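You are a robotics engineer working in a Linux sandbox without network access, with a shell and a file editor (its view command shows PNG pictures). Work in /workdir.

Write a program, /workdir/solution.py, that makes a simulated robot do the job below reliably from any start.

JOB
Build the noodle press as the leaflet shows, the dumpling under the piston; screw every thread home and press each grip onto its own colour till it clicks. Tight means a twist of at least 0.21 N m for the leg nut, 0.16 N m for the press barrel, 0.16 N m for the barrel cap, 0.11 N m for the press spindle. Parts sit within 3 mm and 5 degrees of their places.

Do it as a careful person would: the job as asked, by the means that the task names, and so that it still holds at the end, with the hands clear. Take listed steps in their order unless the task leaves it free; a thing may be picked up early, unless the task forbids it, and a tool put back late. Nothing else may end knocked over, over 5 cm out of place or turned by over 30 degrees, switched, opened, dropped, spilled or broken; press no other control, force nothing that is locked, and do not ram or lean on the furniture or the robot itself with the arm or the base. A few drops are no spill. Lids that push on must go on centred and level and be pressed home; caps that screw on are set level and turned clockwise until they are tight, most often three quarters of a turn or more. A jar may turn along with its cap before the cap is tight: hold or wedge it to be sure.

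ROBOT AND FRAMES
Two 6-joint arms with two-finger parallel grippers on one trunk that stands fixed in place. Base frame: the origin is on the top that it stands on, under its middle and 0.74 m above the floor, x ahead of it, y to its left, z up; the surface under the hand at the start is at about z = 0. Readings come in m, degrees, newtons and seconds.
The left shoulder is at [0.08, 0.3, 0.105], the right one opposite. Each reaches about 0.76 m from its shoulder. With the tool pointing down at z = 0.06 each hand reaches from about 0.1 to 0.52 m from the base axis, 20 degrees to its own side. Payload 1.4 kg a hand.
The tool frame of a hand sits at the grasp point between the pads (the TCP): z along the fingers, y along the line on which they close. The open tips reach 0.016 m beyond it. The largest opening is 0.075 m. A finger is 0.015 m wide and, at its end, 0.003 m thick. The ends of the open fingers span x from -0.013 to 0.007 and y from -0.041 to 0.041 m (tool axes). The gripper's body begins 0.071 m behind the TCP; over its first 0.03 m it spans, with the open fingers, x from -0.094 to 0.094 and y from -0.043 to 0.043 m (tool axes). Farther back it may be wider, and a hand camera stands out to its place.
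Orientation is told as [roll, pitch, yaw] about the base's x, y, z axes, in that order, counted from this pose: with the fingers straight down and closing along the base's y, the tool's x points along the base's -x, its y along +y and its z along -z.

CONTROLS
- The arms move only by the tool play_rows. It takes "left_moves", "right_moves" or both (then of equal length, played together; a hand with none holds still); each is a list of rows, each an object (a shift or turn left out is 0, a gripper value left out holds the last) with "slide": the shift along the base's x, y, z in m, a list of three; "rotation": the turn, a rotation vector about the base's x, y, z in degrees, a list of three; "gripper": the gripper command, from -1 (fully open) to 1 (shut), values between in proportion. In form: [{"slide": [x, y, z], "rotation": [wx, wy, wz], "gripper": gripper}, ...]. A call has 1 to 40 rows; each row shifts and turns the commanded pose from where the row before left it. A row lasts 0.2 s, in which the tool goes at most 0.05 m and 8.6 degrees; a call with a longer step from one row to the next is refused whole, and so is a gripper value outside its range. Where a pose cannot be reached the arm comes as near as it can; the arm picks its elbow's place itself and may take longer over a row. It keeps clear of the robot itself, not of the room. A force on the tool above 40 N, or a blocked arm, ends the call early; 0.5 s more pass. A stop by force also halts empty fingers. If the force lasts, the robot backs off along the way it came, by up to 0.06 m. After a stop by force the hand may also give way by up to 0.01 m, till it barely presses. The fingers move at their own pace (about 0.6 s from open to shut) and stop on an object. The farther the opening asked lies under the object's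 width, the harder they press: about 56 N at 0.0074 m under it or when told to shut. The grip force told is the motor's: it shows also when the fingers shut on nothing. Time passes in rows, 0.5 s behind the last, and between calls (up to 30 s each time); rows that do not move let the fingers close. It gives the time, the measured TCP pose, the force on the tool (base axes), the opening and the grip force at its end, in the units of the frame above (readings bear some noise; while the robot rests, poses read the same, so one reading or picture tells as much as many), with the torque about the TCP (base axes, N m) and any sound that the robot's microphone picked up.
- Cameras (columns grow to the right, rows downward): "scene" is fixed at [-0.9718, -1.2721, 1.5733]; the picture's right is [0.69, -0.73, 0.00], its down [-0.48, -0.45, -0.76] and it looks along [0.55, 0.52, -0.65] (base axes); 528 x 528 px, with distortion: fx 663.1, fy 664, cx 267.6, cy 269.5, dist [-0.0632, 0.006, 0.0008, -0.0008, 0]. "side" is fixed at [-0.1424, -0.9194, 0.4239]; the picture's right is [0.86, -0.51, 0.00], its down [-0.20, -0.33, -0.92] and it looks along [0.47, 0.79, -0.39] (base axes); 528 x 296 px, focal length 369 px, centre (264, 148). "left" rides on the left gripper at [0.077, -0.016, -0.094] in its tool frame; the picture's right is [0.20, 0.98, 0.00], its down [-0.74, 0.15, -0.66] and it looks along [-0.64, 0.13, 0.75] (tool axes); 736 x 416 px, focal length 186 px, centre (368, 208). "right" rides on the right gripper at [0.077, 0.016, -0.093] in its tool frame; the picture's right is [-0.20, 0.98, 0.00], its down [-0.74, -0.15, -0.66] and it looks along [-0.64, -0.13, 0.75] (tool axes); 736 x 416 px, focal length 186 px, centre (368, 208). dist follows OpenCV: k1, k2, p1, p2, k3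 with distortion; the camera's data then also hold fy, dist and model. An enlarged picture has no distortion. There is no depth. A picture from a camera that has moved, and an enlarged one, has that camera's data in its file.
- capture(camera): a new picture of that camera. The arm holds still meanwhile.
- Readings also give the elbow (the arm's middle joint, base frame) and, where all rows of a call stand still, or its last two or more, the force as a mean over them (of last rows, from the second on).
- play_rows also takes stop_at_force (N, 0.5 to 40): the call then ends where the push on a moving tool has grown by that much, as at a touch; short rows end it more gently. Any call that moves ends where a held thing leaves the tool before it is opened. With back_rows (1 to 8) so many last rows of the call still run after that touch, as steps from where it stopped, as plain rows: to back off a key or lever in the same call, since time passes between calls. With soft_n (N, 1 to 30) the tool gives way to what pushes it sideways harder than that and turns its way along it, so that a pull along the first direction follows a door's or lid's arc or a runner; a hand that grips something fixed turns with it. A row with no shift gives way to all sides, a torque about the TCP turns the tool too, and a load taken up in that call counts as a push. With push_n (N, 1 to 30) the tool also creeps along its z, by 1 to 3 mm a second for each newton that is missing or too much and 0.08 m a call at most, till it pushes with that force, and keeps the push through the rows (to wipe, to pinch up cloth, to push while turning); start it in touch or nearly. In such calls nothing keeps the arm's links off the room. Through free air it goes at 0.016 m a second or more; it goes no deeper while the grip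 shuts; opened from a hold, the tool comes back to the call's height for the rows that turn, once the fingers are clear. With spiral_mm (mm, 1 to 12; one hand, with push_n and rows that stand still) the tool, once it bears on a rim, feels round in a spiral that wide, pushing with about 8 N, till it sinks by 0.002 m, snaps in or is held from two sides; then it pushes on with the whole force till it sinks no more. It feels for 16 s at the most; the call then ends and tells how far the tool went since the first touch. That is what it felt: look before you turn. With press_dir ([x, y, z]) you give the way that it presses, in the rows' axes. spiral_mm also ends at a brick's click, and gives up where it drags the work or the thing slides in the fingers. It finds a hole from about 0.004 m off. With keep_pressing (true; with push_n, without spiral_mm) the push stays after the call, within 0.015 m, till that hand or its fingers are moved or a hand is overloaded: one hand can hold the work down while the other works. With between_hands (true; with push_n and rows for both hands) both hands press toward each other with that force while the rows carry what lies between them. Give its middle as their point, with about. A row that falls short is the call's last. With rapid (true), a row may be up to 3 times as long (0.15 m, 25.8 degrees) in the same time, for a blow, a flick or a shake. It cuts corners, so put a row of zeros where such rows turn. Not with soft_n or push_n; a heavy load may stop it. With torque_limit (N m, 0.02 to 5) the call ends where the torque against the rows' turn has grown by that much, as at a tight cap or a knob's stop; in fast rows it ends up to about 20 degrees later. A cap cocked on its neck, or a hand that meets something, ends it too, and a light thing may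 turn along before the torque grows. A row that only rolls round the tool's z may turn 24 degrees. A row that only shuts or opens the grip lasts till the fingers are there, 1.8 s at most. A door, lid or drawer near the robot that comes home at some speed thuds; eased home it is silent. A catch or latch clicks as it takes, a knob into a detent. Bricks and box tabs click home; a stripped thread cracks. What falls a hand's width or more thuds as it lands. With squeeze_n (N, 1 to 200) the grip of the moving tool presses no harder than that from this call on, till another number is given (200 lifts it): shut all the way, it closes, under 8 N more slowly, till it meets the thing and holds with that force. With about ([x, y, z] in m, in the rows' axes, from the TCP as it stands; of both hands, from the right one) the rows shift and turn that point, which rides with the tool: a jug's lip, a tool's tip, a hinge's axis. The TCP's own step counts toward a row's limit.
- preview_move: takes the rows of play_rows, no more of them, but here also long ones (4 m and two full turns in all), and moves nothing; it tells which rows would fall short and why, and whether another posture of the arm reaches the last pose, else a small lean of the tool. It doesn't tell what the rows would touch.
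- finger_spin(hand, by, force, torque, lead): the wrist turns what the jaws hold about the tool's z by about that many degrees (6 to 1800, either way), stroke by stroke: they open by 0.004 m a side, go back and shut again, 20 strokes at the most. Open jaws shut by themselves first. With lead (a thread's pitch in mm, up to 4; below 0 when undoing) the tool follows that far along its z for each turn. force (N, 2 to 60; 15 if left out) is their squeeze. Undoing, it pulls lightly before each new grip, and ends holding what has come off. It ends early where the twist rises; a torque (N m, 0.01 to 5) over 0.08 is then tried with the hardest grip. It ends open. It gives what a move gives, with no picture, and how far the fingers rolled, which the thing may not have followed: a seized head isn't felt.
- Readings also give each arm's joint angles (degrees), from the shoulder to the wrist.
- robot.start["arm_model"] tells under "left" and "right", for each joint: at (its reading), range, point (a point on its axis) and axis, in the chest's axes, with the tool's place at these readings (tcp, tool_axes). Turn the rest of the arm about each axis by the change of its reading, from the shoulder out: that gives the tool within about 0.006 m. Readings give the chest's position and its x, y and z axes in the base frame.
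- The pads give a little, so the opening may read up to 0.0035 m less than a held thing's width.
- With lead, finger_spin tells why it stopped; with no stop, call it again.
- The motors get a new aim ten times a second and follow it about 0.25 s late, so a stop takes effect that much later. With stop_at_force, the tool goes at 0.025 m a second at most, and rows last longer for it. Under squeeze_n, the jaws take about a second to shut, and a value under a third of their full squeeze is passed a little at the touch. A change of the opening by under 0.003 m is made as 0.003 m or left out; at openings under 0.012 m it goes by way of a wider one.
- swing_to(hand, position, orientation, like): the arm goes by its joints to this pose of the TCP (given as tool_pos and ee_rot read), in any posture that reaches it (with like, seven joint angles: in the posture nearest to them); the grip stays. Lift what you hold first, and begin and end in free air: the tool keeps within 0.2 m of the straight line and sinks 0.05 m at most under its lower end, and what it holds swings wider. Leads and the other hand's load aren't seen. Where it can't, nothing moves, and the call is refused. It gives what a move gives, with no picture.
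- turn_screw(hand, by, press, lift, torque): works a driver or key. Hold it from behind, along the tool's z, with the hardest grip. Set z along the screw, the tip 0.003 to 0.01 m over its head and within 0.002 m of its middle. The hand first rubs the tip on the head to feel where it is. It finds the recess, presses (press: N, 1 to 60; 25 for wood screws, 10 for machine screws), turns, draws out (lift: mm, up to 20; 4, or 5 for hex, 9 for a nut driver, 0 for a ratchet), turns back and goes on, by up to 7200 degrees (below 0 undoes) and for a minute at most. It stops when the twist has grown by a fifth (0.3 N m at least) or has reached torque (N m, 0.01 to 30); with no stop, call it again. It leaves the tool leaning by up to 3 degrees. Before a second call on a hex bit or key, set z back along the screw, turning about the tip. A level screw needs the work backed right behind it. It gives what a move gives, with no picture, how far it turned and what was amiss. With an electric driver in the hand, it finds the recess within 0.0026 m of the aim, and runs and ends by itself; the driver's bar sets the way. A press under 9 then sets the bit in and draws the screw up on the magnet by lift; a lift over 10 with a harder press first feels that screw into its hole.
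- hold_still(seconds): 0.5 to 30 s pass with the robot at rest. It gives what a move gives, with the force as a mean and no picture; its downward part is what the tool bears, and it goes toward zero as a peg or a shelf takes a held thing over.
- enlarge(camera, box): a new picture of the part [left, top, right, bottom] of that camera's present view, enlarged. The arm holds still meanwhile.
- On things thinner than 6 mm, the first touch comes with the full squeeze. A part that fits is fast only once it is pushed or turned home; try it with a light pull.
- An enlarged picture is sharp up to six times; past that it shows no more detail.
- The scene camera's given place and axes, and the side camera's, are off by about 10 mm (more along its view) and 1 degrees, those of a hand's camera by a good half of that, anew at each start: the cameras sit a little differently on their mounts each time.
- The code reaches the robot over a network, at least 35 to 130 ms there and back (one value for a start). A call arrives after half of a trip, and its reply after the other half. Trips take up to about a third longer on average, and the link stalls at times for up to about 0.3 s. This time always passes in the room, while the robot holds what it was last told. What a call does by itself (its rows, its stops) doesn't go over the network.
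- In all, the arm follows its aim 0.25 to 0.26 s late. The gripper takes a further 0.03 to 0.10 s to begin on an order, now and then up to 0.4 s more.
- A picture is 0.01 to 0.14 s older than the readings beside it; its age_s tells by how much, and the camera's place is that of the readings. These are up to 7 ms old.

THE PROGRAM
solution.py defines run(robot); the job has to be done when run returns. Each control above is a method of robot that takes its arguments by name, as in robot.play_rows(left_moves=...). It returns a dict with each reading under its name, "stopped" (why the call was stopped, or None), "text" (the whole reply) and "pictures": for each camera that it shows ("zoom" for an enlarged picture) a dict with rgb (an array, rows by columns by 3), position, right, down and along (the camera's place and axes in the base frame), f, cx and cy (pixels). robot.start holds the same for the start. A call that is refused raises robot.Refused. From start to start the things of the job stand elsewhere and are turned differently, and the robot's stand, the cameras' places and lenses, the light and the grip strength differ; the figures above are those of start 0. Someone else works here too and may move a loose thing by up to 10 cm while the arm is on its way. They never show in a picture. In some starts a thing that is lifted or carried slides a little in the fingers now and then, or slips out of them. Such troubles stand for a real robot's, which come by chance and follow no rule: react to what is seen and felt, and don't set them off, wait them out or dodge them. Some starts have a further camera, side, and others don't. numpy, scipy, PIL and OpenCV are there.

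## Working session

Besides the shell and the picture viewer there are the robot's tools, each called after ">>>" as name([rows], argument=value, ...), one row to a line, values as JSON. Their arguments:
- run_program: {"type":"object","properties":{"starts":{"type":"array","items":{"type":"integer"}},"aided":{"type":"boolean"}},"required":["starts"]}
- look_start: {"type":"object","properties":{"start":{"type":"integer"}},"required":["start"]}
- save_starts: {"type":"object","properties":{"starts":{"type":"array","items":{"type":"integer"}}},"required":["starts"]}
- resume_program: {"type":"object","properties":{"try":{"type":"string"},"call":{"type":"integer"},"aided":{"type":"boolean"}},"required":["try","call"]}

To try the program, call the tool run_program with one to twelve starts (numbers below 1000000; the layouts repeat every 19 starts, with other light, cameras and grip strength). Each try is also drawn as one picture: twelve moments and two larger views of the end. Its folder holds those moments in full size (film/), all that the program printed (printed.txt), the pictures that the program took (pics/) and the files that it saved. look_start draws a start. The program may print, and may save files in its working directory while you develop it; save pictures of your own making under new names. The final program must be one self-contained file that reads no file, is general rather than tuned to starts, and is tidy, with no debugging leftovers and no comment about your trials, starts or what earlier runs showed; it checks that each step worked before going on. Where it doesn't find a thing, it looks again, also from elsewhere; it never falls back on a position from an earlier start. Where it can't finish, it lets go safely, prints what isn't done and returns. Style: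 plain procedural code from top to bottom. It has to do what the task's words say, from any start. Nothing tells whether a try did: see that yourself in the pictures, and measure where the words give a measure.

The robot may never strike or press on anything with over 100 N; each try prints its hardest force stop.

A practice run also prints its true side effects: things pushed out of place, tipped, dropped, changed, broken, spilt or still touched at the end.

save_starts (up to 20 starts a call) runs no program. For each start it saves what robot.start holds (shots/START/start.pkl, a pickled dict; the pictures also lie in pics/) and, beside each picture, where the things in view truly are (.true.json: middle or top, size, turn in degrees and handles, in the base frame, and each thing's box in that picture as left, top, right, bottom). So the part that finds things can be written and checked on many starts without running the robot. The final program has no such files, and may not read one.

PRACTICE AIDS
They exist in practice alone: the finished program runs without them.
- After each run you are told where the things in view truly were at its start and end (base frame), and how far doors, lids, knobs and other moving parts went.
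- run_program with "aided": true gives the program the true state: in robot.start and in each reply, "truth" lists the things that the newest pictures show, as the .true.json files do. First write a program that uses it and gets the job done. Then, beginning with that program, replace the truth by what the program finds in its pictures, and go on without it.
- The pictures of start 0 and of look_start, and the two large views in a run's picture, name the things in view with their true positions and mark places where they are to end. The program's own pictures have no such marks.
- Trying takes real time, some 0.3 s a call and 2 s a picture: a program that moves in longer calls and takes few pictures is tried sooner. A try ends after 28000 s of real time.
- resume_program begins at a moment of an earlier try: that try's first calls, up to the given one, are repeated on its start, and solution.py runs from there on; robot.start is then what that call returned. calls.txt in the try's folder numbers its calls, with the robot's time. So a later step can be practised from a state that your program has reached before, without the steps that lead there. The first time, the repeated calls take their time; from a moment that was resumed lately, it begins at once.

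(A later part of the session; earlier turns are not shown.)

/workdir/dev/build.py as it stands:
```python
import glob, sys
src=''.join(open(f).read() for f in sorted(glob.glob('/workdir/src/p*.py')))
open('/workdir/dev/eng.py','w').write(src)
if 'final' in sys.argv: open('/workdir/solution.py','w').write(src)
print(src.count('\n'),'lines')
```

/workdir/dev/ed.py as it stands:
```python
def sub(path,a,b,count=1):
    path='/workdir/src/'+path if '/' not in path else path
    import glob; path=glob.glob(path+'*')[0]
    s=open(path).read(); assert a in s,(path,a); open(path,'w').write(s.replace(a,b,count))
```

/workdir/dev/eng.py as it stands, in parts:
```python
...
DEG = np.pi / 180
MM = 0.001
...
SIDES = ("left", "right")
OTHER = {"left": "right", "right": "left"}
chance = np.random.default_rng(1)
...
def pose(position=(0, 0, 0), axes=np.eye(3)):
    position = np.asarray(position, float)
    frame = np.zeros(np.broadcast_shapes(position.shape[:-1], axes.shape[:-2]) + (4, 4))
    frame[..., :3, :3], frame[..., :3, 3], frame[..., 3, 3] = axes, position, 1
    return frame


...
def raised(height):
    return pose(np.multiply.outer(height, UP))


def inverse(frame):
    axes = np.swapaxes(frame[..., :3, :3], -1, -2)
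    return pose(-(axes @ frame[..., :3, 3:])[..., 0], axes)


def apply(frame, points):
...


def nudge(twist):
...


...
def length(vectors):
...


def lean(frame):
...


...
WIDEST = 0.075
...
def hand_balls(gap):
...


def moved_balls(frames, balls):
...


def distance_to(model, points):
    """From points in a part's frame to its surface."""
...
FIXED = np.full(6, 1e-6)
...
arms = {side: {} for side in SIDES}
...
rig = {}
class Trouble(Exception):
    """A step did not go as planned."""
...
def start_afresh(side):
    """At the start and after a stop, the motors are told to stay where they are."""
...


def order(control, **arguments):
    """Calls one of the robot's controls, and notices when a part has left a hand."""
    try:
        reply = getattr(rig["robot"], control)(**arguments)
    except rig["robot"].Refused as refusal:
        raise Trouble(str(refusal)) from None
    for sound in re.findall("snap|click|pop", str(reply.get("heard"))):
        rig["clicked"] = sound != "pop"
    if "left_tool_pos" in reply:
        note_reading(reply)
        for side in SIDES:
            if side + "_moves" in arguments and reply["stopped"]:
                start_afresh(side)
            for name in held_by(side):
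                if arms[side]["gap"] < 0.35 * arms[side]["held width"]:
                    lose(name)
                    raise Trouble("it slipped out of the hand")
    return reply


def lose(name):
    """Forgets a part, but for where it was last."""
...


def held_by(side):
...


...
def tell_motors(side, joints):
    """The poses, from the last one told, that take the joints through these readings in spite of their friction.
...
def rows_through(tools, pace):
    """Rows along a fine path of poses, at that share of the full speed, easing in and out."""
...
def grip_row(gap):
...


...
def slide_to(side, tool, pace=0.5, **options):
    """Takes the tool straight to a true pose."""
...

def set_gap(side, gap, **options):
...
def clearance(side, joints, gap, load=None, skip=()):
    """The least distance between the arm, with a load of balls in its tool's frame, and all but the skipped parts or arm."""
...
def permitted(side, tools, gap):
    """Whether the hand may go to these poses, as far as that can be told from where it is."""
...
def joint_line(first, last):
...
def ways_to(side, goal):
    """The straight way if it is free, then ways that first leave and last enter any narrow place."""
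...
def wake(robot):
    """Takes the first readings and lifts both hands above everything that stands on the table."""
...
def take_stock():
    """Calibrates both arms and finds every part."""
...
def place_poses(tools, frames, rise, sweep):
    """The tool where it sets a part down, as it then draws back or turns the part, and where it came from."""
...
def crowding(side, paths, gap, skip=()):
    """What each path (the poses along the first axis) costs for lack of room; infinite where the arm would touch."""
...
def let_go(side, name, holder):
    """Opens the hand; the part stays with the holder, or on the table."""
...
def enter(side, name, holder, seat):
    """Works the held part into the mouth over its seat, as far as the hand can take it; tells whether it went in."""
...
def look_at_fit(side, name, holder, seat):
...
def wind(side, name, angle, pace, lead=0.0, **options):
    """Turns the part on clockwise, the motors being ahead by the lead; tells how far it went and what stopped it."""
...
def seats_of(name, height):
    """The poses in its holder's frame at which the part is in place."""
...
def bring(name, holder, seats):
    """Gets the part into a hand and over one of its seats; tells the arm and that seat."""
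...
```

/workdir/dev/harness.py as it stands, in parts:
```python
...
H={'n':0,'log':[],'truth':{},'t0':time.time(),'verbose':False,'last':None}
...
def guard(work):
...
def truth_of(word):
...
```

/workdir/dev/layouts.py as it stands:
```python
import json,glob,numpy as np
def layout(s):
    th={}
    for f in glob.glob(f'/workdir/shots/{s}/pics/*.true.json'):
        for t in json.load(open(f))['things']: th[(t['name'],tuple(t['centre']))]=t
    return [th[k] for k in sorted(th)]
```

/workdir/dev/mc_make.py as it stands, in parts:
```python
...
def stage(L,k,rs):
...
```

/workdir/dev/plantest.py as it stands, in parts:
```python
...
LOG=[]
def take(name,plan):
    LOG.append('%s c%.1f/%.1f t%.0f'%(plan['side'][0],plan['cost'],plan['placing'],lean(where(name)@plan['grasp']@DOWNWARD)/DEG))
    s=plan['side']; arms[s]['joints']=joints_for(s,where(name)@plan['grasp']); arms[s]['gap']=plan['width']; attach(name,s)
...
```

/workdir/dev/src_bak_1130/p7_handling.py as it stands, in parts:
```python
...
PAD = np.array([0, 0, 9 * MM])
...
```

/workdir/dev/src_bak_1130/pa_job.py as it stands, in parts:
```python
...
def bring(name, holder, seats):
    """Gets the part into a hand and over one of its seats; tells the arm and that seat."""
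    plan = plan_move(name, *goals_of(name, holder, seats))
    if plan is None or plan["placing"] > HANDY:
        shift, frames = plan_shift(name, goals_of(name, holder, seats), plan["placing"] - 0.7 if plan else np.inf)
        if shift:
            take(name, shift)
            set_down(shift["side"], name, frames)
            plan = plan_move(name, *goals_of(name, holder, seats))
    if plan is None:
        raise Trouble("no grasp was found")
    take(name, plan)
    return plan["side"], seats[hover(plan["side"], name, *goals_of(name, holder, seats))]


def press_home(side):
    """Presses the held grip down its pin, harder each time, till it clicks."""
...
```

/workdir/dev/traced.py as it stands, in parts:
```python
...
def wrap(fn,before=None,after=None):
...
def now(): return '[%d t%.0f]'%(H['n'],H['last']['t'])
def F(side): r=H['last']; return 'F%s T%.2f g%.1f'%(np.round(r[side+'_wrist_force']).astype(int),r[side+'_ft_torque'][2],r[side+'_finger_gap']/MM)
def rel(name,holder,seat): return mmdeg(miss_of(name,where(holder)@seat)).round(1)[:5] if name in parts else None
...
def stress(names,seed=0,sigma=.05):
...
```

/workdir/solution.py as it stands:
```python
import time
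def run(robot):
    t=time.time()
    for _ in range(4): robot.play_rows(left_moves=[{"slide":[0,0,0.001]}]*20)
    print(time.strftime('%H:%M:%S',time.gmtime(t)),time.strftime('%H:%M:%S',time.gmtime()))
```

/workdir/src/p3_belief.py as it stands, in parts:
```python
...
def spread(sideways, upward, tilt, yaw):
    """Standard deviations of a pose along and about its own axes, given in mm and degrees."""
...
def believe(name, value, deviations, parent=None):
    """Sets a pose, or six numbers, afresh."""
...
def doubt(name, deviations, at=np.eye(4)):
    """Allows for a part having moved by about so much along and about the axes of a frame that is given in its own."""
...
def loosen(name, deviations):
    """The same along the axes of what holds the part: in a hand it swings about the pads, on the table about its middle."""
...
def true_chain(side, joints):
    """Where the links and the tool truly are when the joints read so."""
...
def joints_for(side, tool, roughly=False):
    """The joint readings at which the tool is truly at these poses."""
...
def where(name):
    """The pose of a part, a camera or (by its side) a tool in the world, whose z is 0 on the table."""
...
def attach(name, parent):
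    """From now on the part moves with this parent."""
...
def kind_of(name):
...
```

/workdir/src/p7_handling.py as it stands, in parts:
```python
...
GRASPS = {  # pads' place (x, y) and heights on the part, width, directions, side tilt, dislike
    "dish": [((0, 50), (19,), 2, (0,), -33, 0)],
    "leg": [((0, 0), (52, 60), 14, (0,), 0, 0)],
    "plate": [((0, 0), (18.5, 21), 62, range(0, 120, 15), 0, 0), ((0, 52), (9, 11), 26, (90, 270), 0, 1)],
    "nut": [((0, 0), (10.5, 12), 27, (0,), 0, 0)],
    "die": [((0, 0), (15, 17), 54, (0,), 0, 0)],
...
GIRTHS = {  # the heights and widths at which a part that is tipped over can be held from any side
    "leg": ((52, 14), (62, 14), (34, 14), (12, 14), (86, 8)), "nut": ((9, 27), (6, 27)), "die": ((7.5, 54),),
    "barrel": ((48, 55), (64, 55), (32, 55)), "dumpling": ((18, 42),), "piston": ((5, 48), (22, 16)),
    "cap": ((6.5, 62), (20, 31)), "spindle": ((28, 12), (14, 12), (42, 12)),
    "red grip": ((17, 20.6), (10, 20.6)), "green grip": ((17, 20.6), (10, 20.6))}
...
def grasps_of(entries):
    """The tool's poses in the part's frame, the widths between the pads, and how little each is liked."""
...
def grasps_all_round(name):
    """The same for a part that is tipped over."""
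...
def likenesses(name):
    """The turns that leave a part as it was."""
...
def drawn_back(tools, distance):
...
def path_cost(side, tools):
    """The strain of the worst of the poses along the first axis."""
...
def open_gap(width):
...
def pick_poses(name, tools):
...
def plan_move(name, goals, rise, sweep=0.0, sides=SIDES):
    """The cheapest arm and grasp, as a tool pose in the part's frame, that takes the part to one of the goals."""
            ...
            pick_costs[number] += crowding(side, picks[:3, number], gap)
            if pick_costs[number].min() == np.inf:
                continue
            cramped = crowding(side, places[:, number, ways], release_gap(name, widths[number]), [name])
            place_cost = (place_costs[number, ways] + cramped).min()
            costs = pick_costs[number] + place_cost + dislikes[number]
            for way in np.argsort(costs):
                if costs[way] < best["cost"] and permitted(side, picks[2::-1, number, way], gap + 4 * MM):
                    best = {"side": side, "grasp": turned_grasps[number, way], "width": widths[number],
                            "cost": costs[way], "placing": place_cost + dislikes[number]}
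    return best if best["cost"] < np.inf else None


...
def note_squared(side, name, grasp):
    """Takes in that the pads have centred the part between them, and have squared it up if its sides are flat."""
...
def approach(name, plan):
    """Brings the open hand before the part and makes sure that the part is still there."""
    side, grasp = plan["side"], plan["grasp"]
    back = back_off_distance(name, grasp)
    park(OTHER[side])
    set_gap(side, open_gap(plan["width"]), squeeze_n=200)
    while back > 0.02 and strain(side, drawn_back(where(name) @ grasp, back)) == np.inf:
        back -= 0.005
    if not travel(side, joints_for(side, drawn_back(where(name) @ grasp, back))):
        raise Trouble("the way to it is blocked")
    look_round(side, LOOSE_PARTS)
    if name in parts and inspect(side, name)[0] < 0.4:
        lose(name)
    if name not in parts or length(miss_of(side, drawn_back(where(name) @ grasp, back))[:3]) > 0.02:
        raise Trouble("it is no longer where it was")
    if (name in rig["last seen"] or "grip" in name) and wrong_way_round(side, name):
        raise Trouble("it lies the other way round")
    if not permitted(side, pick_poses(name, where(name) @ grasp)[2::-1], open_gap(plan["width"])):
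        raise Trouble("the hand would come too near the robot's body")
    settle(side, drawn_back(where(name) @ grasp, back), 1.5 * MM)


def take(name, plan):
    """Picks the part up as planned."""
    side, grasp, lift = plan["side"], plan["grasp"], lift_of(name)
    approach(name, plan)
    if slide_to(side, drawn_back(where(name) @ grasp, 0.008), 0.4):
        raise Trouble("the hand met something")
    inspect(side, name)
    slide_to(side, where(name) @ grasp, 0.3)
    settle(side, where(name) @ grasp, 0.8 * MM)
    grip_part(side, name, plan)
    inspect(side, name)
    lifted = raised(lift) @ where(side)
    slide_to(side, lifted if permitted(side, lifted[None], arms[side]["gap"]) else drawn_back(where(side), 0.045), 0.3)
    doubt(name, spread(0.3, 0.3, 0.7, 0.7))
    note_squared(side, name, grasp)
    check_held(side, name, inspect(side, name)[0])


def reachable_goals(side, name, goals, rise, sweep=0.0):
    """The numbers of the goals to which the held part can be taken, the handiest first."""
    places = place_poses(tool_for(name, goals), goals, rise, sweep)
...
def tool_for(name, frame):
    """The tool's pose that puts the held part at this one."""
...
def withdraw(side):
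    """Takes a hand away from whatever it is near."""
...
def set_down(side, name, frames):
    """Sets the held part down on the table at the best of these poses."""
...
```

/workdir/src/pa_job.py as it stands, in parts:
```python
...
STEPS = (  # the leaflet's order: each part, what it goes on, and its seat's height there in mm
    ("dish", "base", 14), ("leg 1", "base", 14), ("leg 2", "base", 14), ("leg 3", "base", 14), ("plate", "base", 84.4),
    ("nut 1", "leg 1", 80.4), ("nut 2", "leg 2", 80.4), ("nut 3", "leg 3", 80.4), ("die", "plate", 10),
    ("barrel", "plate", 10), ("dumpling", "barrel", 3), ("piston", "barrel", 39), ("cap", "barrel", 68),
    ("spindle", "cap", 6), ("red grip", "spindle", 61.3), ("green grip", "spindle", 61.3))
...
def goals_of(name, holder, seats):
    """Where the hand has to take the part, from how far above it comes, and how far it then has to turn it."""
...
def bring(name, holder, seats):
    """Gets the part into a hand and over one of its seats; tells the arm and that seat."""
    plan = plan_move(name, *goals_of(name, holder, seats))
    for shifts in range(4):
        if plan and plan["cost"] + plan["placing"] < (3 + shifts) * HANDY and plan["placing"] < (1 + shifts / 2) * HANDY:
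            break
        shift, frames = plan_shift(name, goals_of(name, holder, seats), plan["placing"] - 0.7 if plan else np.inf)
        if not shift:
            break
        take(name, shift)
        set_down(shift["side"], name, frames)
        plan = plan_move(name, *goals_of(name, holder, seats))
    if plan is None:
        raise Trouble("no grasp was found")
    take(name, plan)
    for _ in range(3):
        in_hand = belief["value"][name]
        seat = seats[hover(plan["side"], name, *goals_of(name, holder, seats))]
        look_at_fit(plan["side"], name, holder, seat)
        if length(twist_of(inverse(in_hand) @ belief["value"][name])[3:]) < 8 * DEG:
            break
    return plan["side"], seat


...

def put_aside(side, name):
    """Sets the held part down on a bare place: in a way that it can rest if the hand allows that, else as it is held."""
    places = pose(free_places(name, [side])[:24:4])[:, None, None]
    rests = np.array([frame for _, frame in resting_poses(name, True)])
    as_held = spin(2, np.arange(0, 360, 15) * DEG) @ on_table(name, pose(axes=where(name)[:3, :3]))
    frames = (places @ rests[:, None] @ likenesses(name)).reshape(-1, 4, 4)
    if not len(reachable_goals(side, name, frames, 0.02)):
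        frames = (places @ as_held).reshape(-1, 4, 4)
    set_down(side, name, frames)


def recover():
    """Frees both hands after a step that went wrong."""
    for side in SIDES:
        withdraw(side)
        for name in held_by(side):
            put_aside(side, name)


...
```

```bash
cd /workdir; PYTHONPATH=dev python - <<'E'
from ed import sub
sub('p7','''                    best = {"side": side, "grasp": turned_grasps[number, way], "width": widths[number],
                            "cost": costs[way], "placing": place_cost + dislikes[number]}
    return best if best["cost"] < np.inf else None
''','''                    best = {"side": side, "grasp": turned_grasps[number, way], "width": widths[number], "gap": gap,
                            "cost": costs[way], "placing": place_cost + dislikes[number]}
    return best if best["cost"] < np.inf else None


def crooked_grasps(side, name, straight, gap):
    """Bends these grasps a little, round by round, to find room for the hand; tells the best with what they are worth."""
    limits = np.array([5 * MM, 0, 2 * MM, 28 * DEG, 4 * DEG, 28 * DEG])
    skews = chance.uniform(-1, 1, (len(straight), 6))
    for _ in range(3):
        grasps = straight @ pose(PAD) @ nudge(skews * limits) @ pose(-PAD)
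        paths = pick_poses(name, where(name) @ grasps)[:3]
        kept = np.flatnonzero(path_cost(side, paths) < np.inf)[:800]
        if not len(kept):
            return
        room = clearance(side, joints_for(side, paths[:, kept]), gap, skip=[OTHER[side]]).min(axis=0)
        worth = np.minimum(room / MM, 2.5) - 0.7 * length(skews[kept]) ** 2
        yield worth.max(), grasps[kept[worth.argmax()]]
        chosen = np.repeat(kept[np.argsort(-worth)[:20]], 20)
        straight, skews = straight[chosen], np.clip(skews[chosen] + 0.25 * chance.normal(size=(len(chosen), 6)), -1, 1)


def plan_rescue(name):
    """Any grasp at all that gets hold of an awkwardly lying part."""
    grasps, widths, _ = grasps_all_round(name) if kind_of(name) in GIRTHS else grasps_of(GRASPS[kind_of(name)])
    plans = []
    for side in SIDES:
        for width in np.unique(widths):
            straight = chance.choice(likenesses(name), 12000) @ chance.choice(grasps[widths == width], 12000)
            gap = min(width + chance.uniform(6, 12) * MM, WIDEST)
            plans += [{"side": side, "grasp": grasp, "width": width, "gap": gap, "cost": chance.random() * rig["unrest"] - worth,
                       "crooked": True} for worth, grasp in crooked_grasps(side, name, straight, gap) if worth > -4]
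    for plan in sorted(plans, key=lambda one: one["cost"]):
        if permitted(plan["side"], pick_poses(name, where(name) @ plan["grasp"])[2::-1], plan["gap"] + 4 * MM):
            return plan
    raise Trouble("no grasp was found")
''')
sub('p7','''    set_gap(side, open_gap(plan["width"]), squeeze_n=200)
    while back''','''    set_gap(side, plan["gap"], squeeze_n=200)
    while back''')
sub('p7','''[2::-1], open_gap(plan["width"])):''','''[2::-1], plan["gap"]):''')
sub('p7','''    lifted = raised(lift) @ where(side)
    slide_to(side, lifted if permitted(side, lifted[None], arms[side]["gap"]) else drawn_back(where(side), 0.045), 0.3)
    doubt(name, spread(0.3, 0.3, 0.7, 0.7))
    note_squared(side, name, grasp)
''','''    lifted = raised(lift) @ where(side)
    upward = "crooked" not in plan and permitted(side, lifted[None], arms[side]["gap"])
    slide_to(side, lifted if upward else raised(3 * MM) @ drawn_back(where(side), 0.045), 0.3)
    if "crooked" in plan:
        loosen(name, spread(2, 2, 10, 10))
    else:
        doubt(name, spread(0.3, 0.3, 0.7, 0.7))
        note_squared(side, name, grasp)
''')
sub('pa','''        if not shift:
            break
        take(name, shift)
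        set_down(shift["side"], name, frames)
        plan = plan_move(name, *goals_of(name, holder, seats))
''','''        if shift:
            take(name, shift)
            set_down(shift["side"], name, frames)
        elif plan:
            break
        else:
            rescue = plan_rescue(name)
            take(name, rescue)
            put_aside(rescue["side"], name)
        plan = plan_move(name, *goals_of(name, holder, seats))
''')
s=open('src/pa_job.py').read()
i=s.index('def put_aside'); j=s.index('def recover')
block=s[i:j]; s=s[:i]+s[j:]
open('src/pa_job.py','w').write(s)
open('src/p7_handling.py','a').write('\n\n'+block.rstrip()+'\n')
sub('p5','''            if side + "_moves" in arguments and reply["stopped"]:
                start_afresh(side)
            for name in held_by(side):
                if arms[side]["gap"] < 0.35 * arms[side]["held width"]:
''','''            stopped = reply["stopped"] if side + "_moves" in arguments else None
            if stopped:
                start_afresh(side)
            for name in held_by(side):
                if arms[side]["gap"] < 0.35 * arms[side]["held width"] or "left the tool" in str(stopped):
''')
E
python dev/build.py
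cat >> dev/traced.py <<'E'

def stress2(names,seed=0,low=.15):
    rng=np.random.default_rng(seed); left=set(names); _hover=eng.hover
    def hover(side,name,goals,rise,sweep=0.):
        if name in left and rise!=.02:
            left.discard(name); way=reachable_goals(side,name,goals,rise,sweep)[0]
            corners=next(ways_to(side,joints_for(side,raised(rise)@tool_for(name,goals[way]))))
            path=np.vstack([joint_line(a,b)[1:] for a,b in zip(corners,corners[1:])]); u=rng.uniform(low,1.05)
            path=path[:max(3,int(u*len(path)))]; rows=rows_through(tell_motors(side,path),.75)
            gap=arms[side]['gap']; rows[-1].update(grip_row(gap+.012)); rows+=[{'slide':[0,0,0]}]*2
            frame=where(name); attach(name,None)
            for k in range(0,len(rows),40): eng.order('play_rows',**{side+'_moves':rows[k:k+40]})
            believe(name,where(side)@inverse(true_chain(side,corners[0])[6])@frame,FIXED); start_afresh(side)
            print(now(),'DROP',name,'u %.2f at'%u,where(name)[:3,3].round(3),'base',where('base')[:2,3].round(3))
            lose(name); set_gap(side,0); raise Trouble('dropped')
        return _hover(side,name,goals,rise,sweep)
    eng.hover=hover
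def skip_screwing(*kinds):
    f=eng.screw_home
    eng.screw_home=lambda side,name,holder,seat: eng.withdraw(side) if kind_of(name) in kinds else f(side,name,holder,seat)
wrap('plan_rescue',None,lambda r,x,name: print(now(),'RESCUE',name,r['side'],'%.1f'%r['cost']) or r.update(placing=0))
def go_on():
    f=eng.install
    eng.install=lambda name,holder,h: f(name,holder,h) or kind_of(name) in ('nut','die','dumpling','piston','dish')
def traced_run(robot):
    import contextlib
    with open('trace.txt','w',buffering=1) as f, contextlib.redirect_stdout(f):
        guard(whole)(robot)
    L=open('trace.txt').read().split('\n')
    keep=[l[:130] for l in L if l and not l.startswith((' ','==','[')) and 'dropped' not in l or 'FAILED' in l]
    print('\n'.join(keep[-25:]))
E
cat > dev/stress.py <<'E'
import sys; sys.path.insert(0,'/workdir/dev')
from traced import *
def run(robot):
    eng.ATTEMPTS=6
    stress2([s[0] for s in STEPS],seed=int(time.time())); skip_screwing('nut'); go_on()
    traced_run(robot)
E
cp dev/stress.py solution.py; cd dev; sed -i 's/^def take(name,plan):/def take(name,plan):\n    plan.setdefault("placing",-1)/' plantest.py; python mc_eval.py 1 45,77,254 | cut -c1-250
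```

```text
2561 lines
45 OK L10 spindle r258 z46 lean 3 [0.41 0.04] 30s ['r c-2.2/-1.0 t32', 'down 3', 'r c9.0/8.2 t8']
77 FAIL L4 spindle r119 z17 lean 73 [ 0.38 -0.29] 96s ['r c-2.3/-1.0 t7', 'down 73', 'r c-2.2/-1.0 t15', 'down 90', 'r c-2.3/-1.0 t18', 'down 90', 'r c-2.4/-1.0 t8', 'down 90', 'no grasp was found', 'r c-2.3/-1.0 t8', 'down 90', 'r c-2.4/-1.0 t9', 'd
254 OK L13 red grip r47 z109 lean 180 [0.45 0.18] 50s ['r c-1.4/-1.0 t71', 'down 90', 'r c1.9/1.2 t30', 'down 81', 'l c1.3/0.5 t15']
```

```bash
cd /workdir; cat solution.py; python dev/build.py; grep -n "def plan_rescue\|def put_aside\|def crooked_grasps" src/*.py; grep spindle /tmp/ev1.txt | cut -c1-220
```

```text
import sys; sys.path.insert(0,'/workdir/dev')
from traced import *
def run(robot):
    eng.ATTEMPTS=6
    stress2([s[0] for s in STEPS],seed=int(time.time())); skip_screwing('nut'); go_on()
    traced_run(robot)
2561 lines
src/p7_handling.py:150:def crooked_grasps(side, name, straight, gap):
src/p7_handling.py:167:def plan_rescue(name):
src/p7_handling.py:427:def put_aside(side, name):
13 OK L8 spindle r58 z62 lean 152 [ 0.14 -0.04] 75s ['r c3.4/2.7 t60', 'down 90', 'r c4.0/3.1 t23']
29 OK L1 spindle r77 z32 lean 117 [0.38 0.2 ] 70s ['l c3.3/2.3 t6', 'down 90', 'l c3.7/3.0 t23']
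45 FAIL L10 spindle r258 z46 lean 3 [0.41 0.04] 91s ['no grasp was found', 'no grasp was found']
61 OK L17 spindle r103 z22 lean 72 [ 0.42 -0.33] 72s ['r c2.9/2.3 t24', 'down 90', 'r c4.2/3.0 t23']
77 FAIL L4 spindle r119 z17 lean 73 [ 0.38 -0.29] 86s ['no grasp was found', 'no grasp was found']
93 OK L12 spindle r155 z7 lean 88 [ 0.38 -0.32] 57s ['r c4.2/2.3 t21']
109 OK L14 spindle r224 z12 lean 90 [ 0.38 -0.02] 68s ['l c3.4/2.3 t16', 'down 90', 'l c3.9/3.0 t23']
125 OK L14 spindle r201 z7 lean 88 [0.32 0.03] 75s ['l c3.4/2.0 t10', 'down 90', 'l c4.5/3.2 t23']
141 OK L10 spindle r151 z7 lean 88 [0.36 0.18] 52s ['l c3.8/3.0 t20']
157 OK L1 spindle r53 z82 lean 111 [0.39 0.19] 90s ['r c4.0/1.9 t85', 'down 90', 'l c3.8/2.7 t23']
173 OK L2 spindle r249 z8 lean 89 [ 0.36 -0.28] 51s ['r c4.1/2.9 t21']
189 OK L6 spindle r217 z7 lean 88 [ 0.39 -0.17] 54s ['r c3.5/2.6 t5']
205 OK L12 spindle r187 z16 lean 75 [ 0.39 -0.27] 56s ['r c3.5/2.9 t15']
221 OK L2 spindle r174 z7 lean 88 [ 0.35 -0.18] 21s ['r c2.8/2.1 t2', 'down 90', 'r c4.0/2.5 t23']
237 OK L1 spindle r136 z8 lean 90 [0.38 0.06] 75s ['l c3.1/2.5 t0', 'down 90', 'l c3.4/2.7 t23']
253 FAIL L3 spindle r249 z37 lean 47 [ 0.46 -0.48] 91s ['no grasp was found', 'no grasp was found']
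```

```bash
cd /workdir/dev; cat > sp1.py <<'E'
from mc_make import *
for L in range(19):
    stage(L,13,0); name='spindle'; out=[]
    # upright from rack
    p=plan_move(name,*goals_of(name,'cap',seats_of(name,6))); out.append('rack %s c%.1f/%.1f t%.0f |'%(p['side'][0],p['cost'],p['placing'],lean(p['grasp']@DOWNWARD)/DEG) if p else 'rack none |')
    grasps,widths,dis=grasps_all_round(name); t=lean(grasps@DOWNWARD)/DEG
    goals,rise,_=goals_of(name,'cap',seats_of(name,6))
    for sweep in (90,60):
      for lo in (35,55,75):
        k=np.flatnonzero((t>lo)&(t<lo+20))
        places=place_poses(goals[None]@grasps[k,None],goals[None],rise,sweep*DEG); best=9
        for side in SIDES:
            c=path_cost(side,places); idx=np.argsort(c,axis=None)[:300]; a,b=np.unravel_index(idx,c.shape)
            cc=c[a,b]+crowding(side,places[:,a,b],.023,[name]); best=min(best,cc.min())
        out.append('%.1f'%best)
      out.append('|')
    print(L,where('base')[:2,3].round(2),' '.join(out),flush=True)
E
python sp1.py; sed -n '/take spindle/,/DONE spindle/p' ../runs/069*/trace.txt | cut -c1-170 | head -50
```

```text
0 [ 0.27 -0.11] rack r c2.2/1.9 t45 | 0.8 1.2 2.1 | 0.4 0.6 1.1 |
1 [0.33 0.23] rack l c3.2/1.7 t45 | 0.7 1.1 4.9 | 0.3 0.6 1.0 |
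2 [ 0.19 -0.05] rack r c1.9/1.7 t38 | 0.7 1.5 9.0 | 0.3 0.7 0.9 |
3 [ 0.34 -0.24] rack r c2.6/1.8 t45 | 0.8 1.2 5.3 | 0.4 0.6 1.1 |
4 [ 0.34 -0.14] rack r c2.1/1.8 t45 | 0.8 1.1 3.0 | 0.4 0.6 1.0 |
5 [ 0.32 -0.16] rack r c1.9/1.6 t38 | 0.7 1.2 3.2 | 0.3 0.6 1.0 |
6 [0.29 0.06] rack r c2.3/1.9 t45 | 0.6 1.0 1.6 | 0.3 0.5 0.8 |
7 [0.32 0.27] rack l c5.4/2.6 t60 | 0.9 1.4 6.0 | 0.4 0.8 1.6 |
8 [ 0.18 -0.01] rack none | 1.0 9.0 9.0 | 0.3 0.9 1.2 |
9 [ 0.37 -0.25] rack r c2.1/1.6 t38 | 0.6 1.0 2.0 | 0.3 0.5 0.8 |
10 [0.34 0.29] rack l c2.7/1.6 t38 | 0.7 1.2 7.6 | 0.3 0.7 1.2 |
11 [ 0.36 -0.27] rack r c2.4/1.9 t38 | 0.9 1.3 6.7 | 0.4 0.7 1.3 |
12 [ 0.31 -0.14] rack r c2.2/1.6 t45 | 0.7 1.0 2.1 | 0.3 0.5 0.9 |
13 [0.41 0.2 ] rack l c3.3/1.6 t45 | 0.7 1.0 1.7 | 0.3 0.5 0.7 |
14 [0.33 0.24] rack l c3.5/2.0 t45 | 0.9 1.3 5.2 | 0.4 0.7 1.2 |
15 [0.34 0.25] rack l c3.8/1.8 t45 | 0.8 1.3 5.6 | 0.4 0.7 1.3 |
16 [ 0.34 -0.25] rack r c3.1/1.9 t38 | 0.9 1.4 6.0 | 0.4 0.8 1.5 |
17 [ 0.35 -0.23] rack r c2.6/1.8 t45 | 0.8 1.2 5.2 | 0.4 0.6 1.0 |
18 [ 0.21 -0.1 ] rack r c2.1/1.9 t38 | 0.9 1.4 2.3 | 0.4 0.8 1.2 |
[855 t1399] take spindle right cost 2.22 placing 1.93 tilt 38 [ 0.405 -0.517  0.006]
   [872 t1452] fit [-0.1  0.2 34.1 -0.  -0.4] [-1.  -0.2 34.9 -0.2 -0.6] F[1 0 0] T0.00 g15.5 [([0.317, -0.158], 67.0, 0, 0.202)]
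   [876 t1457] fit [-0.  -0.5 19.5 -0.5 -0.4] [-0.2 -0.3 20.2 -0.5 -0.4] F[ 0 -2 10] T0.03 g15.5 [([0.317, -0.157], 61.0, 0, 0.188)]
   [876 t1457] entered [-0.2 -0.3 20.2 -0.5 -0.4] F[ 0 -2 10] T0.03 g15.5
   [877 t1462] wind 79/80 tilt 38 z187.8 F[-3 -1  0] T0.03 g15.5 [([0.318, -0.157], -18.0, 0, 0.187)]
   [880 t1464] height 19.0
   [884 t1472] wind 64/65 tilt 43 z187.6 F[1 1 0] T0.07 g17.5 [([0.317, -0.157], -80.0, 0, 0.186)]
   [885 t1472] height 18.5
   [892 t1491] wind 120/120 tilt 63 z186.3 F[ 2 -3 -3] T0.03 g17.8 [([0.317, -0.157], 161.0, 0, 0.185)]
   [893 t1491] height 17.0
   [895 t1498] wind 64/65 tilt 32 z185.6 F[-2  0  2] T0.02 g19.4 [([0.317, -0.157], 96.0, 0, 0.184)]
   [896 t1498] height 16.4
   [902 t1513] wind 109/110 tilt 46 z184.4 F[ 2 -4 -6] T0.07 g17.2 [([0.317, -0.157], -14.0, 0, 0.183)]
   [903 t1513] height 15.3
   [905 t1520] wind 68/70 tilt 42 z183.7 F[-2 -1  0] T0.05 g17.6 [([0.318, -0.157], -83.0, 0, 0.182)]
   [906 t1520] height 14.5
   [913 t1539] wind 120/120 tilt 54 z182.4 F[ 1 -4 -1] T0.04 g17.2 [([0.317, -0.157], 157.0, 0, 0.181)]
   [914 t1539] height 13.1
   [916 t1545] wind 59/60 tilt 33 z181.7 F[1 1 0] T0.07 g19.0 [([0.317, -0.157], 97.0, 0, 0.18)]
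   [917 t1545] height 12.5
   [924 t1564] wind 120/120 tilt 54 z180.4 F[ 2 -3 -1] T0.04 g17.2 [([0.317, -0.157], -23.0, 0, 0.179)]
   [925 t1564] height 11.1
   [927 t1571] wind 59/60 tilt 33 z179.7 F[1 0 2] T0.07 g19.2 [([0.317, -0.157], -83.0, 0, 0.178)]
   [928 t1571] height 10.5
   [936 t1590] wind 125/125 tilt 61 z178.3 F[ 1 -4 -1] T0.04 g17.2 [([0.317, -0.157], 153.0, 0, 0.177)]
   [937 t1590] height 9.0
   [939 t1597] wind 54/55 tilt 32 z177.7 F[2 1 2] T0.10 g19.7 [([0.317, -0.157], 98.0, 0, 0.176)]
   [940 t1597] height 8.4
   [947 t1615] wind 124/125 tilt 61 z176.3 F[ 2 -6 -2] T0.06 g17.2 [([0.317, -0.157], -27.0, 0, 0.175)]
   [948 t1615] height 7.0
   [950 t1621] wind 54/55 tilt 32 z175.7 F[-2 -2  0] T0.05 g19.6 [([0.317, -0.157], -83.0, 0, 0.174)]
   [951 t1621] height 6.5
   [958 t1640] wind 124/125 tilt 62 z174.4 F[-1 -3 -1] T0.05 g17.2 [([0.317, -0.157], 153.0, 0, 0.173)]
   [959 t1640] height 5.0
   [961 t1647] wind 54/55 tilt 23 z173.7 F[ 0 -2  0] T0.04 g18.2 [([0.317, -0.157], 96.0, 0, 0.172)]
   [962 t1647] height 4.4
   [969 t1664] wind 114/115 tilt 54 z172.4 F[ 2 -3 -4] T0.03 g17.2 [([0.317, -0.157], -18.0, 0, 0.171)]
   [970 t1664] height 2.9
   [972 t1671] wind 65/65 tilt 33 z171.5 F[1 1 1] T0.08 g18.8 [([0.317, -0.157], -84.0, 0, 0.17)]
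   [973 t1671] height 2.4
   [980 t1689] wind 124/125 tilt 61 z170.3 F[ 1 -5 -1] T0.04 g17.2 [([0.317, -0.157], 152.0, 0, 0.169)]
   [981 t1689] height 1.1
   [983 t1696] wind 54/55 tilt 24 z169.8 F[ 0 -1  0] T0.06 g18.4 [([0.317, -0.157], 96.0, 0, 0.168)]
   [984 t1696] height 0.4
   [991] stopped in row 6 (right hand): the torque grew by the amount asked; the commanded pose is now the measured one
   [991 t1713] wind 44/115 tilt 45 z169.2 F[1 0 2] T0.01 g20.8 [([0.317, -0.157], 61.0, 0, 0.168)]
   [993 t1714] height -0.1
   [997 t1720] tighten spindle [61.0, -57.0, 72.0, -94.0]
   [999 t1722] wind 1/3 tilt 44 z169.2 F[3 0 3] T0.24 g17.2 [([0.317, -0.157], 62.0, 0, 0.168)]
   [999 t1722] nip 1.3 twist 0.21 F[3 0 3] T0.24 g17.2 [62.0, -57.0, 72.0, -94.0]
```

```bash
cd /workdir/dev; cat > sp2.py <<'E'
from mc_make import *
name='spindle'
stage(4,13,0)
grasps,widths,dis=grasps_all_round(name); t=np.arctan2(np.hypot(grasps[:,0,2],grasps[:,1,2]),-grasps[:,2,2])/DEG
balls=moved_balls(grasps,hand_balls(.026)); rooms=(distance_to(parts[name],balls[...,:3].reshape(-1,3)).reshape(len(grasps),-1)-balls[...,3]).min(axis=1)
ok=np.flatnonzero(rooms>.0007)
for L in (4,8,7):
  stage(L,13,0); goals,rise,_=goals_of(name,'cap',seats_of(name,6)); print('layout',L)
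  for k in ok:
    if k>=288 or (k//48)%2: continue
    out=[]
    for sweep in (90,70,45):
        places=place_poses(goals[None]@grasps[k:k+1,None],goals[None],rise,sweep*DEG); best=9;b0=9
        for side in SIDES:
            c=path_cost(side,places)[0]; b0=min(b0,c.min()); best=min(best,(c+crowding(side,places[:,0],.023,[name])).min())
        out.append('%.1f/%.1f'%(b0,best))
    if '9.0/9.0' not in out[-1]: print('h%.0f'%(apply(grasps[k],PAD)[2]/MM),'tilt %.0f'%(np.arange(-180,180,7.5)[k%48]),'own room %.1f dis %.1f'%(rooms[k]/MM,dis[k]),out)
E
python sp2.py; python plantest.py plain 8 v | cut -c1-200
```

```text
layout 4
h28 tilt 82 own room 0.9 dis 0.2 ['3.2/3.2', '1.2/1.2', '0.6/0.6']
h28 tilt 90 own room 4.1 dis 0.2 ['3.3/3.3', '1.4/1.4', '0.7/0.7']
h28 tilt 98 own room 7.2 dis 0.3 ['3.3/9.0', '1.4/9.0', '0.8/2.2']
h28 tilt 105 own room 7.2 dis 0.4 ['9.0/9.0', '2.9/9.0', '1.1/9.0']
h14 tilt 75 own room 4.3 dis 0.3 ['3.0/3.2', '1.0/1.2', '0.5/0.7']
h14 tilt 82 own room 7.2 dis 0.4 ['3.2/3.4', '1.2/1.4', '0.6/0.8']
h14 tilt 90 own room 7.2 dis 0.5 ['3.3/3.5', '1.4/1.6', '0.7/0.9']
h14 tilt 98 own room 7.2 dis 0.5 ['3.3/9.0', '1.4/9.0', '0.9/2.7']
h14 tilt 105 own room 7.2 dis 0.6 ['9.0/9.0', '3.1/9.0', '2.6/9.0']
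layout 8
h28 tilt 82 own room 0.9 dis 0.2 ['9.0/9.0', '1.7/1.9', '0.6/0.6']
h28 tilt 90 own room 4.1 dis 0.2 ['9.0/9.0', '2.0/2.1', '0.7/0.7']
h28 tilt 98 own room 7.2 dis 0.3 ['9.0/9.0', '2.0/9.0', '0.8/1.0']
h28 tilt 105 own room 7.2 dis 0.4 ['9.0/9.0', '9.0/9.0', '1.0/9.0']
h14 tilt 75 own room 4.3 dis 0.3 ['2.2/9.0', '1.3/1.6', '0.5/0.8']
h14 tilt 82 own room 7.2 dis 0.4 ['9.0/9.0', '1.7/2.0', '0.6/0.8']
h14 tilt 90 own room 7.2 dis 0.5 ['9.0/9.0', '2.0/2.2', '0.7/0.8']
h14 tilt 98 own room 7.2 dis 0.5 ['9.0/9.0', '2.0/9.0', '0.9/1.2']
layout 7
h28 tilt 82 own room 0.9 dis 0.2 ['6.2/6.2', '5.8/5.8', '0.9/0.9']
h28 tilt 90 own room 4.1 dis 0.2 ['6.3/6.3', '5.8/5.8', '1.1/1.1']
h28 tilt 98 own room 7.2 dis 0.3 ['6.3/9.0', '5.8/9.0', '1.4/1.5']
h28 tilt 105 own room 7.2 dis 0.4 ['6.2/9.0', '5.8/9.0', '5.3/9.0']
h28 tilt 112 own room 7.2 dis 0.4 ['6.5/9.0', '6.1/9.0', '5.5/9.0']
h14 tilt 75 own room 4.3 dis 0.3 ['6.0/6.3', '2.0/2.2', '0.7/0.9']
h14 tilt 82 own room 7.2 dis 0.4 ['6.2/6.4', '5.8/6.0', '0.9/1.1']
h14 tilt 90 own room 7.2 dis 0.5 ['6.3/6.4', '5.8/6.0', '1.1/1.3']
h14 tilt 98 own room 7.2 dis 0.5 ['6.3/9.0', '5.8/9.0', '1.7/1.9']
h14 tilt 105 own room 7.2 dis 0.6 ['6.2/9.0', '5.8/9.0', '5.3/9.0']
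h14 tilt 112 own room 7.2 dis 0.6 ['6.7/9.0', '6.2/9.0', '5.6/9.0']
8 dish None OK [0.26 0.5 ] gap 81 0s ['l c0.7/0.5 t33']
8 leg 1 None OK [ 0.42 -0.16] gap 0 0s ['r c0.7/0.2 t8']
8 leg 2 None OK [ 0.43 -0.11] gap 0 0s ['r c0.9/0.4 t15']
8 leg 3 None OK [ 0.44 -0.06] gap 0 0s ['r c1.2/0.4 t15']
8 plate None OK [0.23 0.27] gap 38 0s ['l c1.1/0.4 t8']
8 nut 1 None OK [ 0.25 -0.42] gap 42 0s ['r c0.5/0.4 t8']
8 nut 2 None OK [ 0.29 -0.36] gap 65 0s ['r c0.7/0.5 t15']
8 nut 3 None OK [0.39 0.1 ] gap 85 0s ['l c0.6/0.3 t8']
8 die None OK [ 0.29 -0.25] gap 53 0s ['r c0.8/0.7 t15']
8 barrel None OK [0.61 0.43] gap 195 0s ['l c2.5/0.7 t30']
8 dumpling None OK [0.42 0.22] gap 105 0s ['l c1.1/1.0 t23']
8 piston None OK [ 0.39 -0.39] gap 127 0s ['r c0.7/0.7 t30']
8 cap None OK [ 0.61 -0.28] gap 29 0s ['r c2.9/1.1 t30']
8 spindle None FAIL [ 0.41 -0.21] gap -1 58s ['r c-1.7/-1.0 t53', 'down 0', 'r c-2.4/-1.0 t30', 'down 0', 'r c-2.4/-1.0 t39', 'down 89', 'r c-2.4/-1.0 t29', 'down 90', 'no grasp was found']
8 red grip None OK [ 0.52 -0.21] gap 17 2s ['r c2.0/0.8 t15', 'down 90', 'r c0.8/0.1 t30']
missing green grip
8 green grip None OK [0.3 0.6] gap 193 0s ['l c0.3/0.2 t45']
```

```bash
cd /workdir; cat dev/exp_spindle.py; for r in runs/05[5-9]* runs/060*; do echo $r $(ls $r | grep ck_ | tr '\n' ' '); done; grep -l "spindle" runs/05*/printed.txt runs/05*/trace.txt 2>/dev/null; cat runs/059*/printed.txt | cut -c1-160 | head -40
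```

```text
import sys; sys.path.insert(0,'/workdir/dev')
from traced import *
import contextlib
def work(robot):
    H['last']=robot.start; H['truth']=robot.start.get('truth',[]); H['show']=1; wake(robot); eng.take_stock(); do('leg 1','leg 2','leg 3','plate','die','barrel')
    do('dumpling','piston','cap')
    name,holder='spindle','cap'; seats=seats_of(name,1)
    side,seat=bring(name,holder,seats); checkpoint('hover')
    print(eng.enter(side,name,holder,seat)); checkpoint('entered')
    def st(l): print(l,now(),rel(name,holder,seat),F(side),near_truth(name))
    for k in range(10):
        z=where(name)[2,3]
        slide_to(side,raised(-.002)@where(side),.1); st('down')
        if z-where(name)[2,3]<.0006: break
    eng.look_at_fit(side,name,holder,seat)
    for k in range(4):
        eng.wind(side,name,20*DEG,.5); st('turn')
    eng.look_at_fit(side,name,holder,seat)
    let_go(side,name,holder); order('hold_still',seconds=1); st('free')
    doubt(name, spread(3, 1.5, 2, 2)); note_coaxial(name, holder, seat)
    eng.screw_home(side,name,holder,seat); withdraw(side); rig['done'].append(name); checkpoint('spindle')
    do('red grip','green grip'); leave()
def run(robot):
    with open('trace.txt','w',buffering=1) as f, contextlib.redirect_stdout(f): guard(work)(robot)
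runs/055_start1 ck_126.pkl ck_523.pkl ck_92.pkl
runs/056_start1 ck_212.pkl
runs/056_start2 ck_212.pkl
runs/056_start3 ck_212.pkl
runs/057_start1 ck_323.pkl
runs/058_start1 ck_314.pkl
runs/059_start1 ck_119.pkl ck_224.pkl ck_89.pkl
runs/060_start1 ck_128.pkl ck_292.pkl ck_328.pkl ck_394.pkl ck_428.pkl ck_483.pkl ck_522.pkl ck_602.pkl ck_666.pkl ck_687.pkl ck_692.pkl ck_707.pkl ck_99.pkl
```

```bash
cd /workdir; cat > solution.py <<'E'
import sys; sys.path.insert(0,'/workdir/dev')
from traced import *
import contextlib
def work(robot):
    H['last']=robot.start; H['truth']=robot.start.get('truth',[]); H['show']=1; wake(robot); eng.take_stock()
    name,holder='spindle','cap'; seats=seats_of(name,6)
    side,seat=eng.bring(name,holder,seats)
    def st(l):
        eng.order('capture',camera=side); print(l,now(),rel(name,holder,seat),F(side),[(t['name'][-4:],t['yaw'],t['tilt'],t['foot_top_z']) for t in H['truth'] if t['name'] in('press spindle','barrel cap')])
    for rep in range(2):
        print(eng.enter(side,name,holder,seat)); st('entered'); total=0
        for k in range(8):
            eng.wind(side,name,10*DEG,.5); total+=10; t=where(side); st('turned %d'%total)
            slide_to(side,raised(.005)@t,.2); st('   lifted'); z=truth_of('barrel cap')[0][3][0]
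            slide_to(side,raised(-.001)@t,.1)
            if z>.002: break
        let_go(side,name,holder); eng.order('hold_still',seconds=2); st('free')
        set_gap(side,0); attach(name,side); st('held'); eng.wind(side,name,-(total+15)*DEG,.5); st('unwound')
        slide_to(side,raised(.012)@where(side),.2); st('out'); eng.look_at_fit(side,name,holder,seat)
def run(robot):
    with open('trace.txt','w',buffering=1) as f, contextlib.redirect_stdout(f): guard(work)(robot)
E
```

```text
(no output)
```

>>> run_program(starts=[1], aided=true)

```text
start 1: the program ran to its end; ended at 240 s after 198 calls; force stops 0; side effects: none; picture: runs/073_start1/film.png
truly, at the start (base frame, m): press base middle [0.33, 0.227, 0.018], turned -90.0 degrees; noodle dish middle [0.086, 0.532, 0.014], turned 18.0 degrees; press leg middle [0.493, 0.078, 0.054], turned -106.0 degrees; press leg middle [0.48, 0.03, 0.054], turned -106.0 degrees; press leg middle [0.466, -0.018, 0.054], turned -106.0 degrees; press top plate middle [0.398, 0.486, 0.009], turned -20.0 degrees; noodle die middle [0.152, 0.097, 0.008], turned 25.0 degrees; rice dumpling middle [0.482, 0.177, 0.018], turned -75.0 degrees; press piston middle [0.252, -0.169, 0.015], turned -20.0 degrees; leg nut middle [0.405, -0.14, 0.007], turned 93.0 degrees; leg nut middle [0.183, -0.036, 0.007], turned 163.0 degrees; leg nut middle [0.302, 0.04, 0.007], turned -86.0 degrees; press barrel middle [0.322, 0.705, 0.039], turned -150.0 degrees; barrel cap middle [0.102, 0.003, 0.014], turned 93.0 degrees; press spindle middle [0.449, -0.076, 0.046], turned -16.0 degrees; red spindle grip middle [0.237, 0.378, 0.011], turned -88.0 degrees
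truly, at the end (base frame, m): press base middle [0.33, 0.227, 0.018], turned -90.0 degrees; noodle dish middle [0.086, 0.532, 0.014], turned 18.0 degrees; press leg middle [0.493, 0.078, 0.054], turned -106.0 degrees; press leg middle [0.48, 0.03, 0.054], turned -106.0 degrees; press leg middle [0.466, -0.018, 0.054], turned -106.0 degrees; press top plate middle [0.398, 0.486, 0.009], turned -20.0 degrees; noodle die middle [0.152, 0.097, 0.008], turned 25.0 degrees; rice dumpling middle [0.482, 0.177, 0.018], turned -75.0 degrees; press piston middle [0.252, -0.169, 0.015], turned -20.0 degrees; leg nut middle [0.405, -0.14, 0.007], turned 93.0 degrees; leg nut middle [0.183, -0.036, 0.007], turned 163.0 degrees; leg nut middle [0.302, 0.04, 0.007], turned -86.0 degrees; press barrel middle [0.322, 0.705, 0.039], turned -150.0 degrees; barrel cap middle [0.071, -0.055, 0.029], turned 148.0 degrees; press spindle middle [0.039, -0.093, 0.014], turned 141.0 degrees; red spindle grip middle [0.237, 0.378, 0.011], turned -88.0 degrees
```

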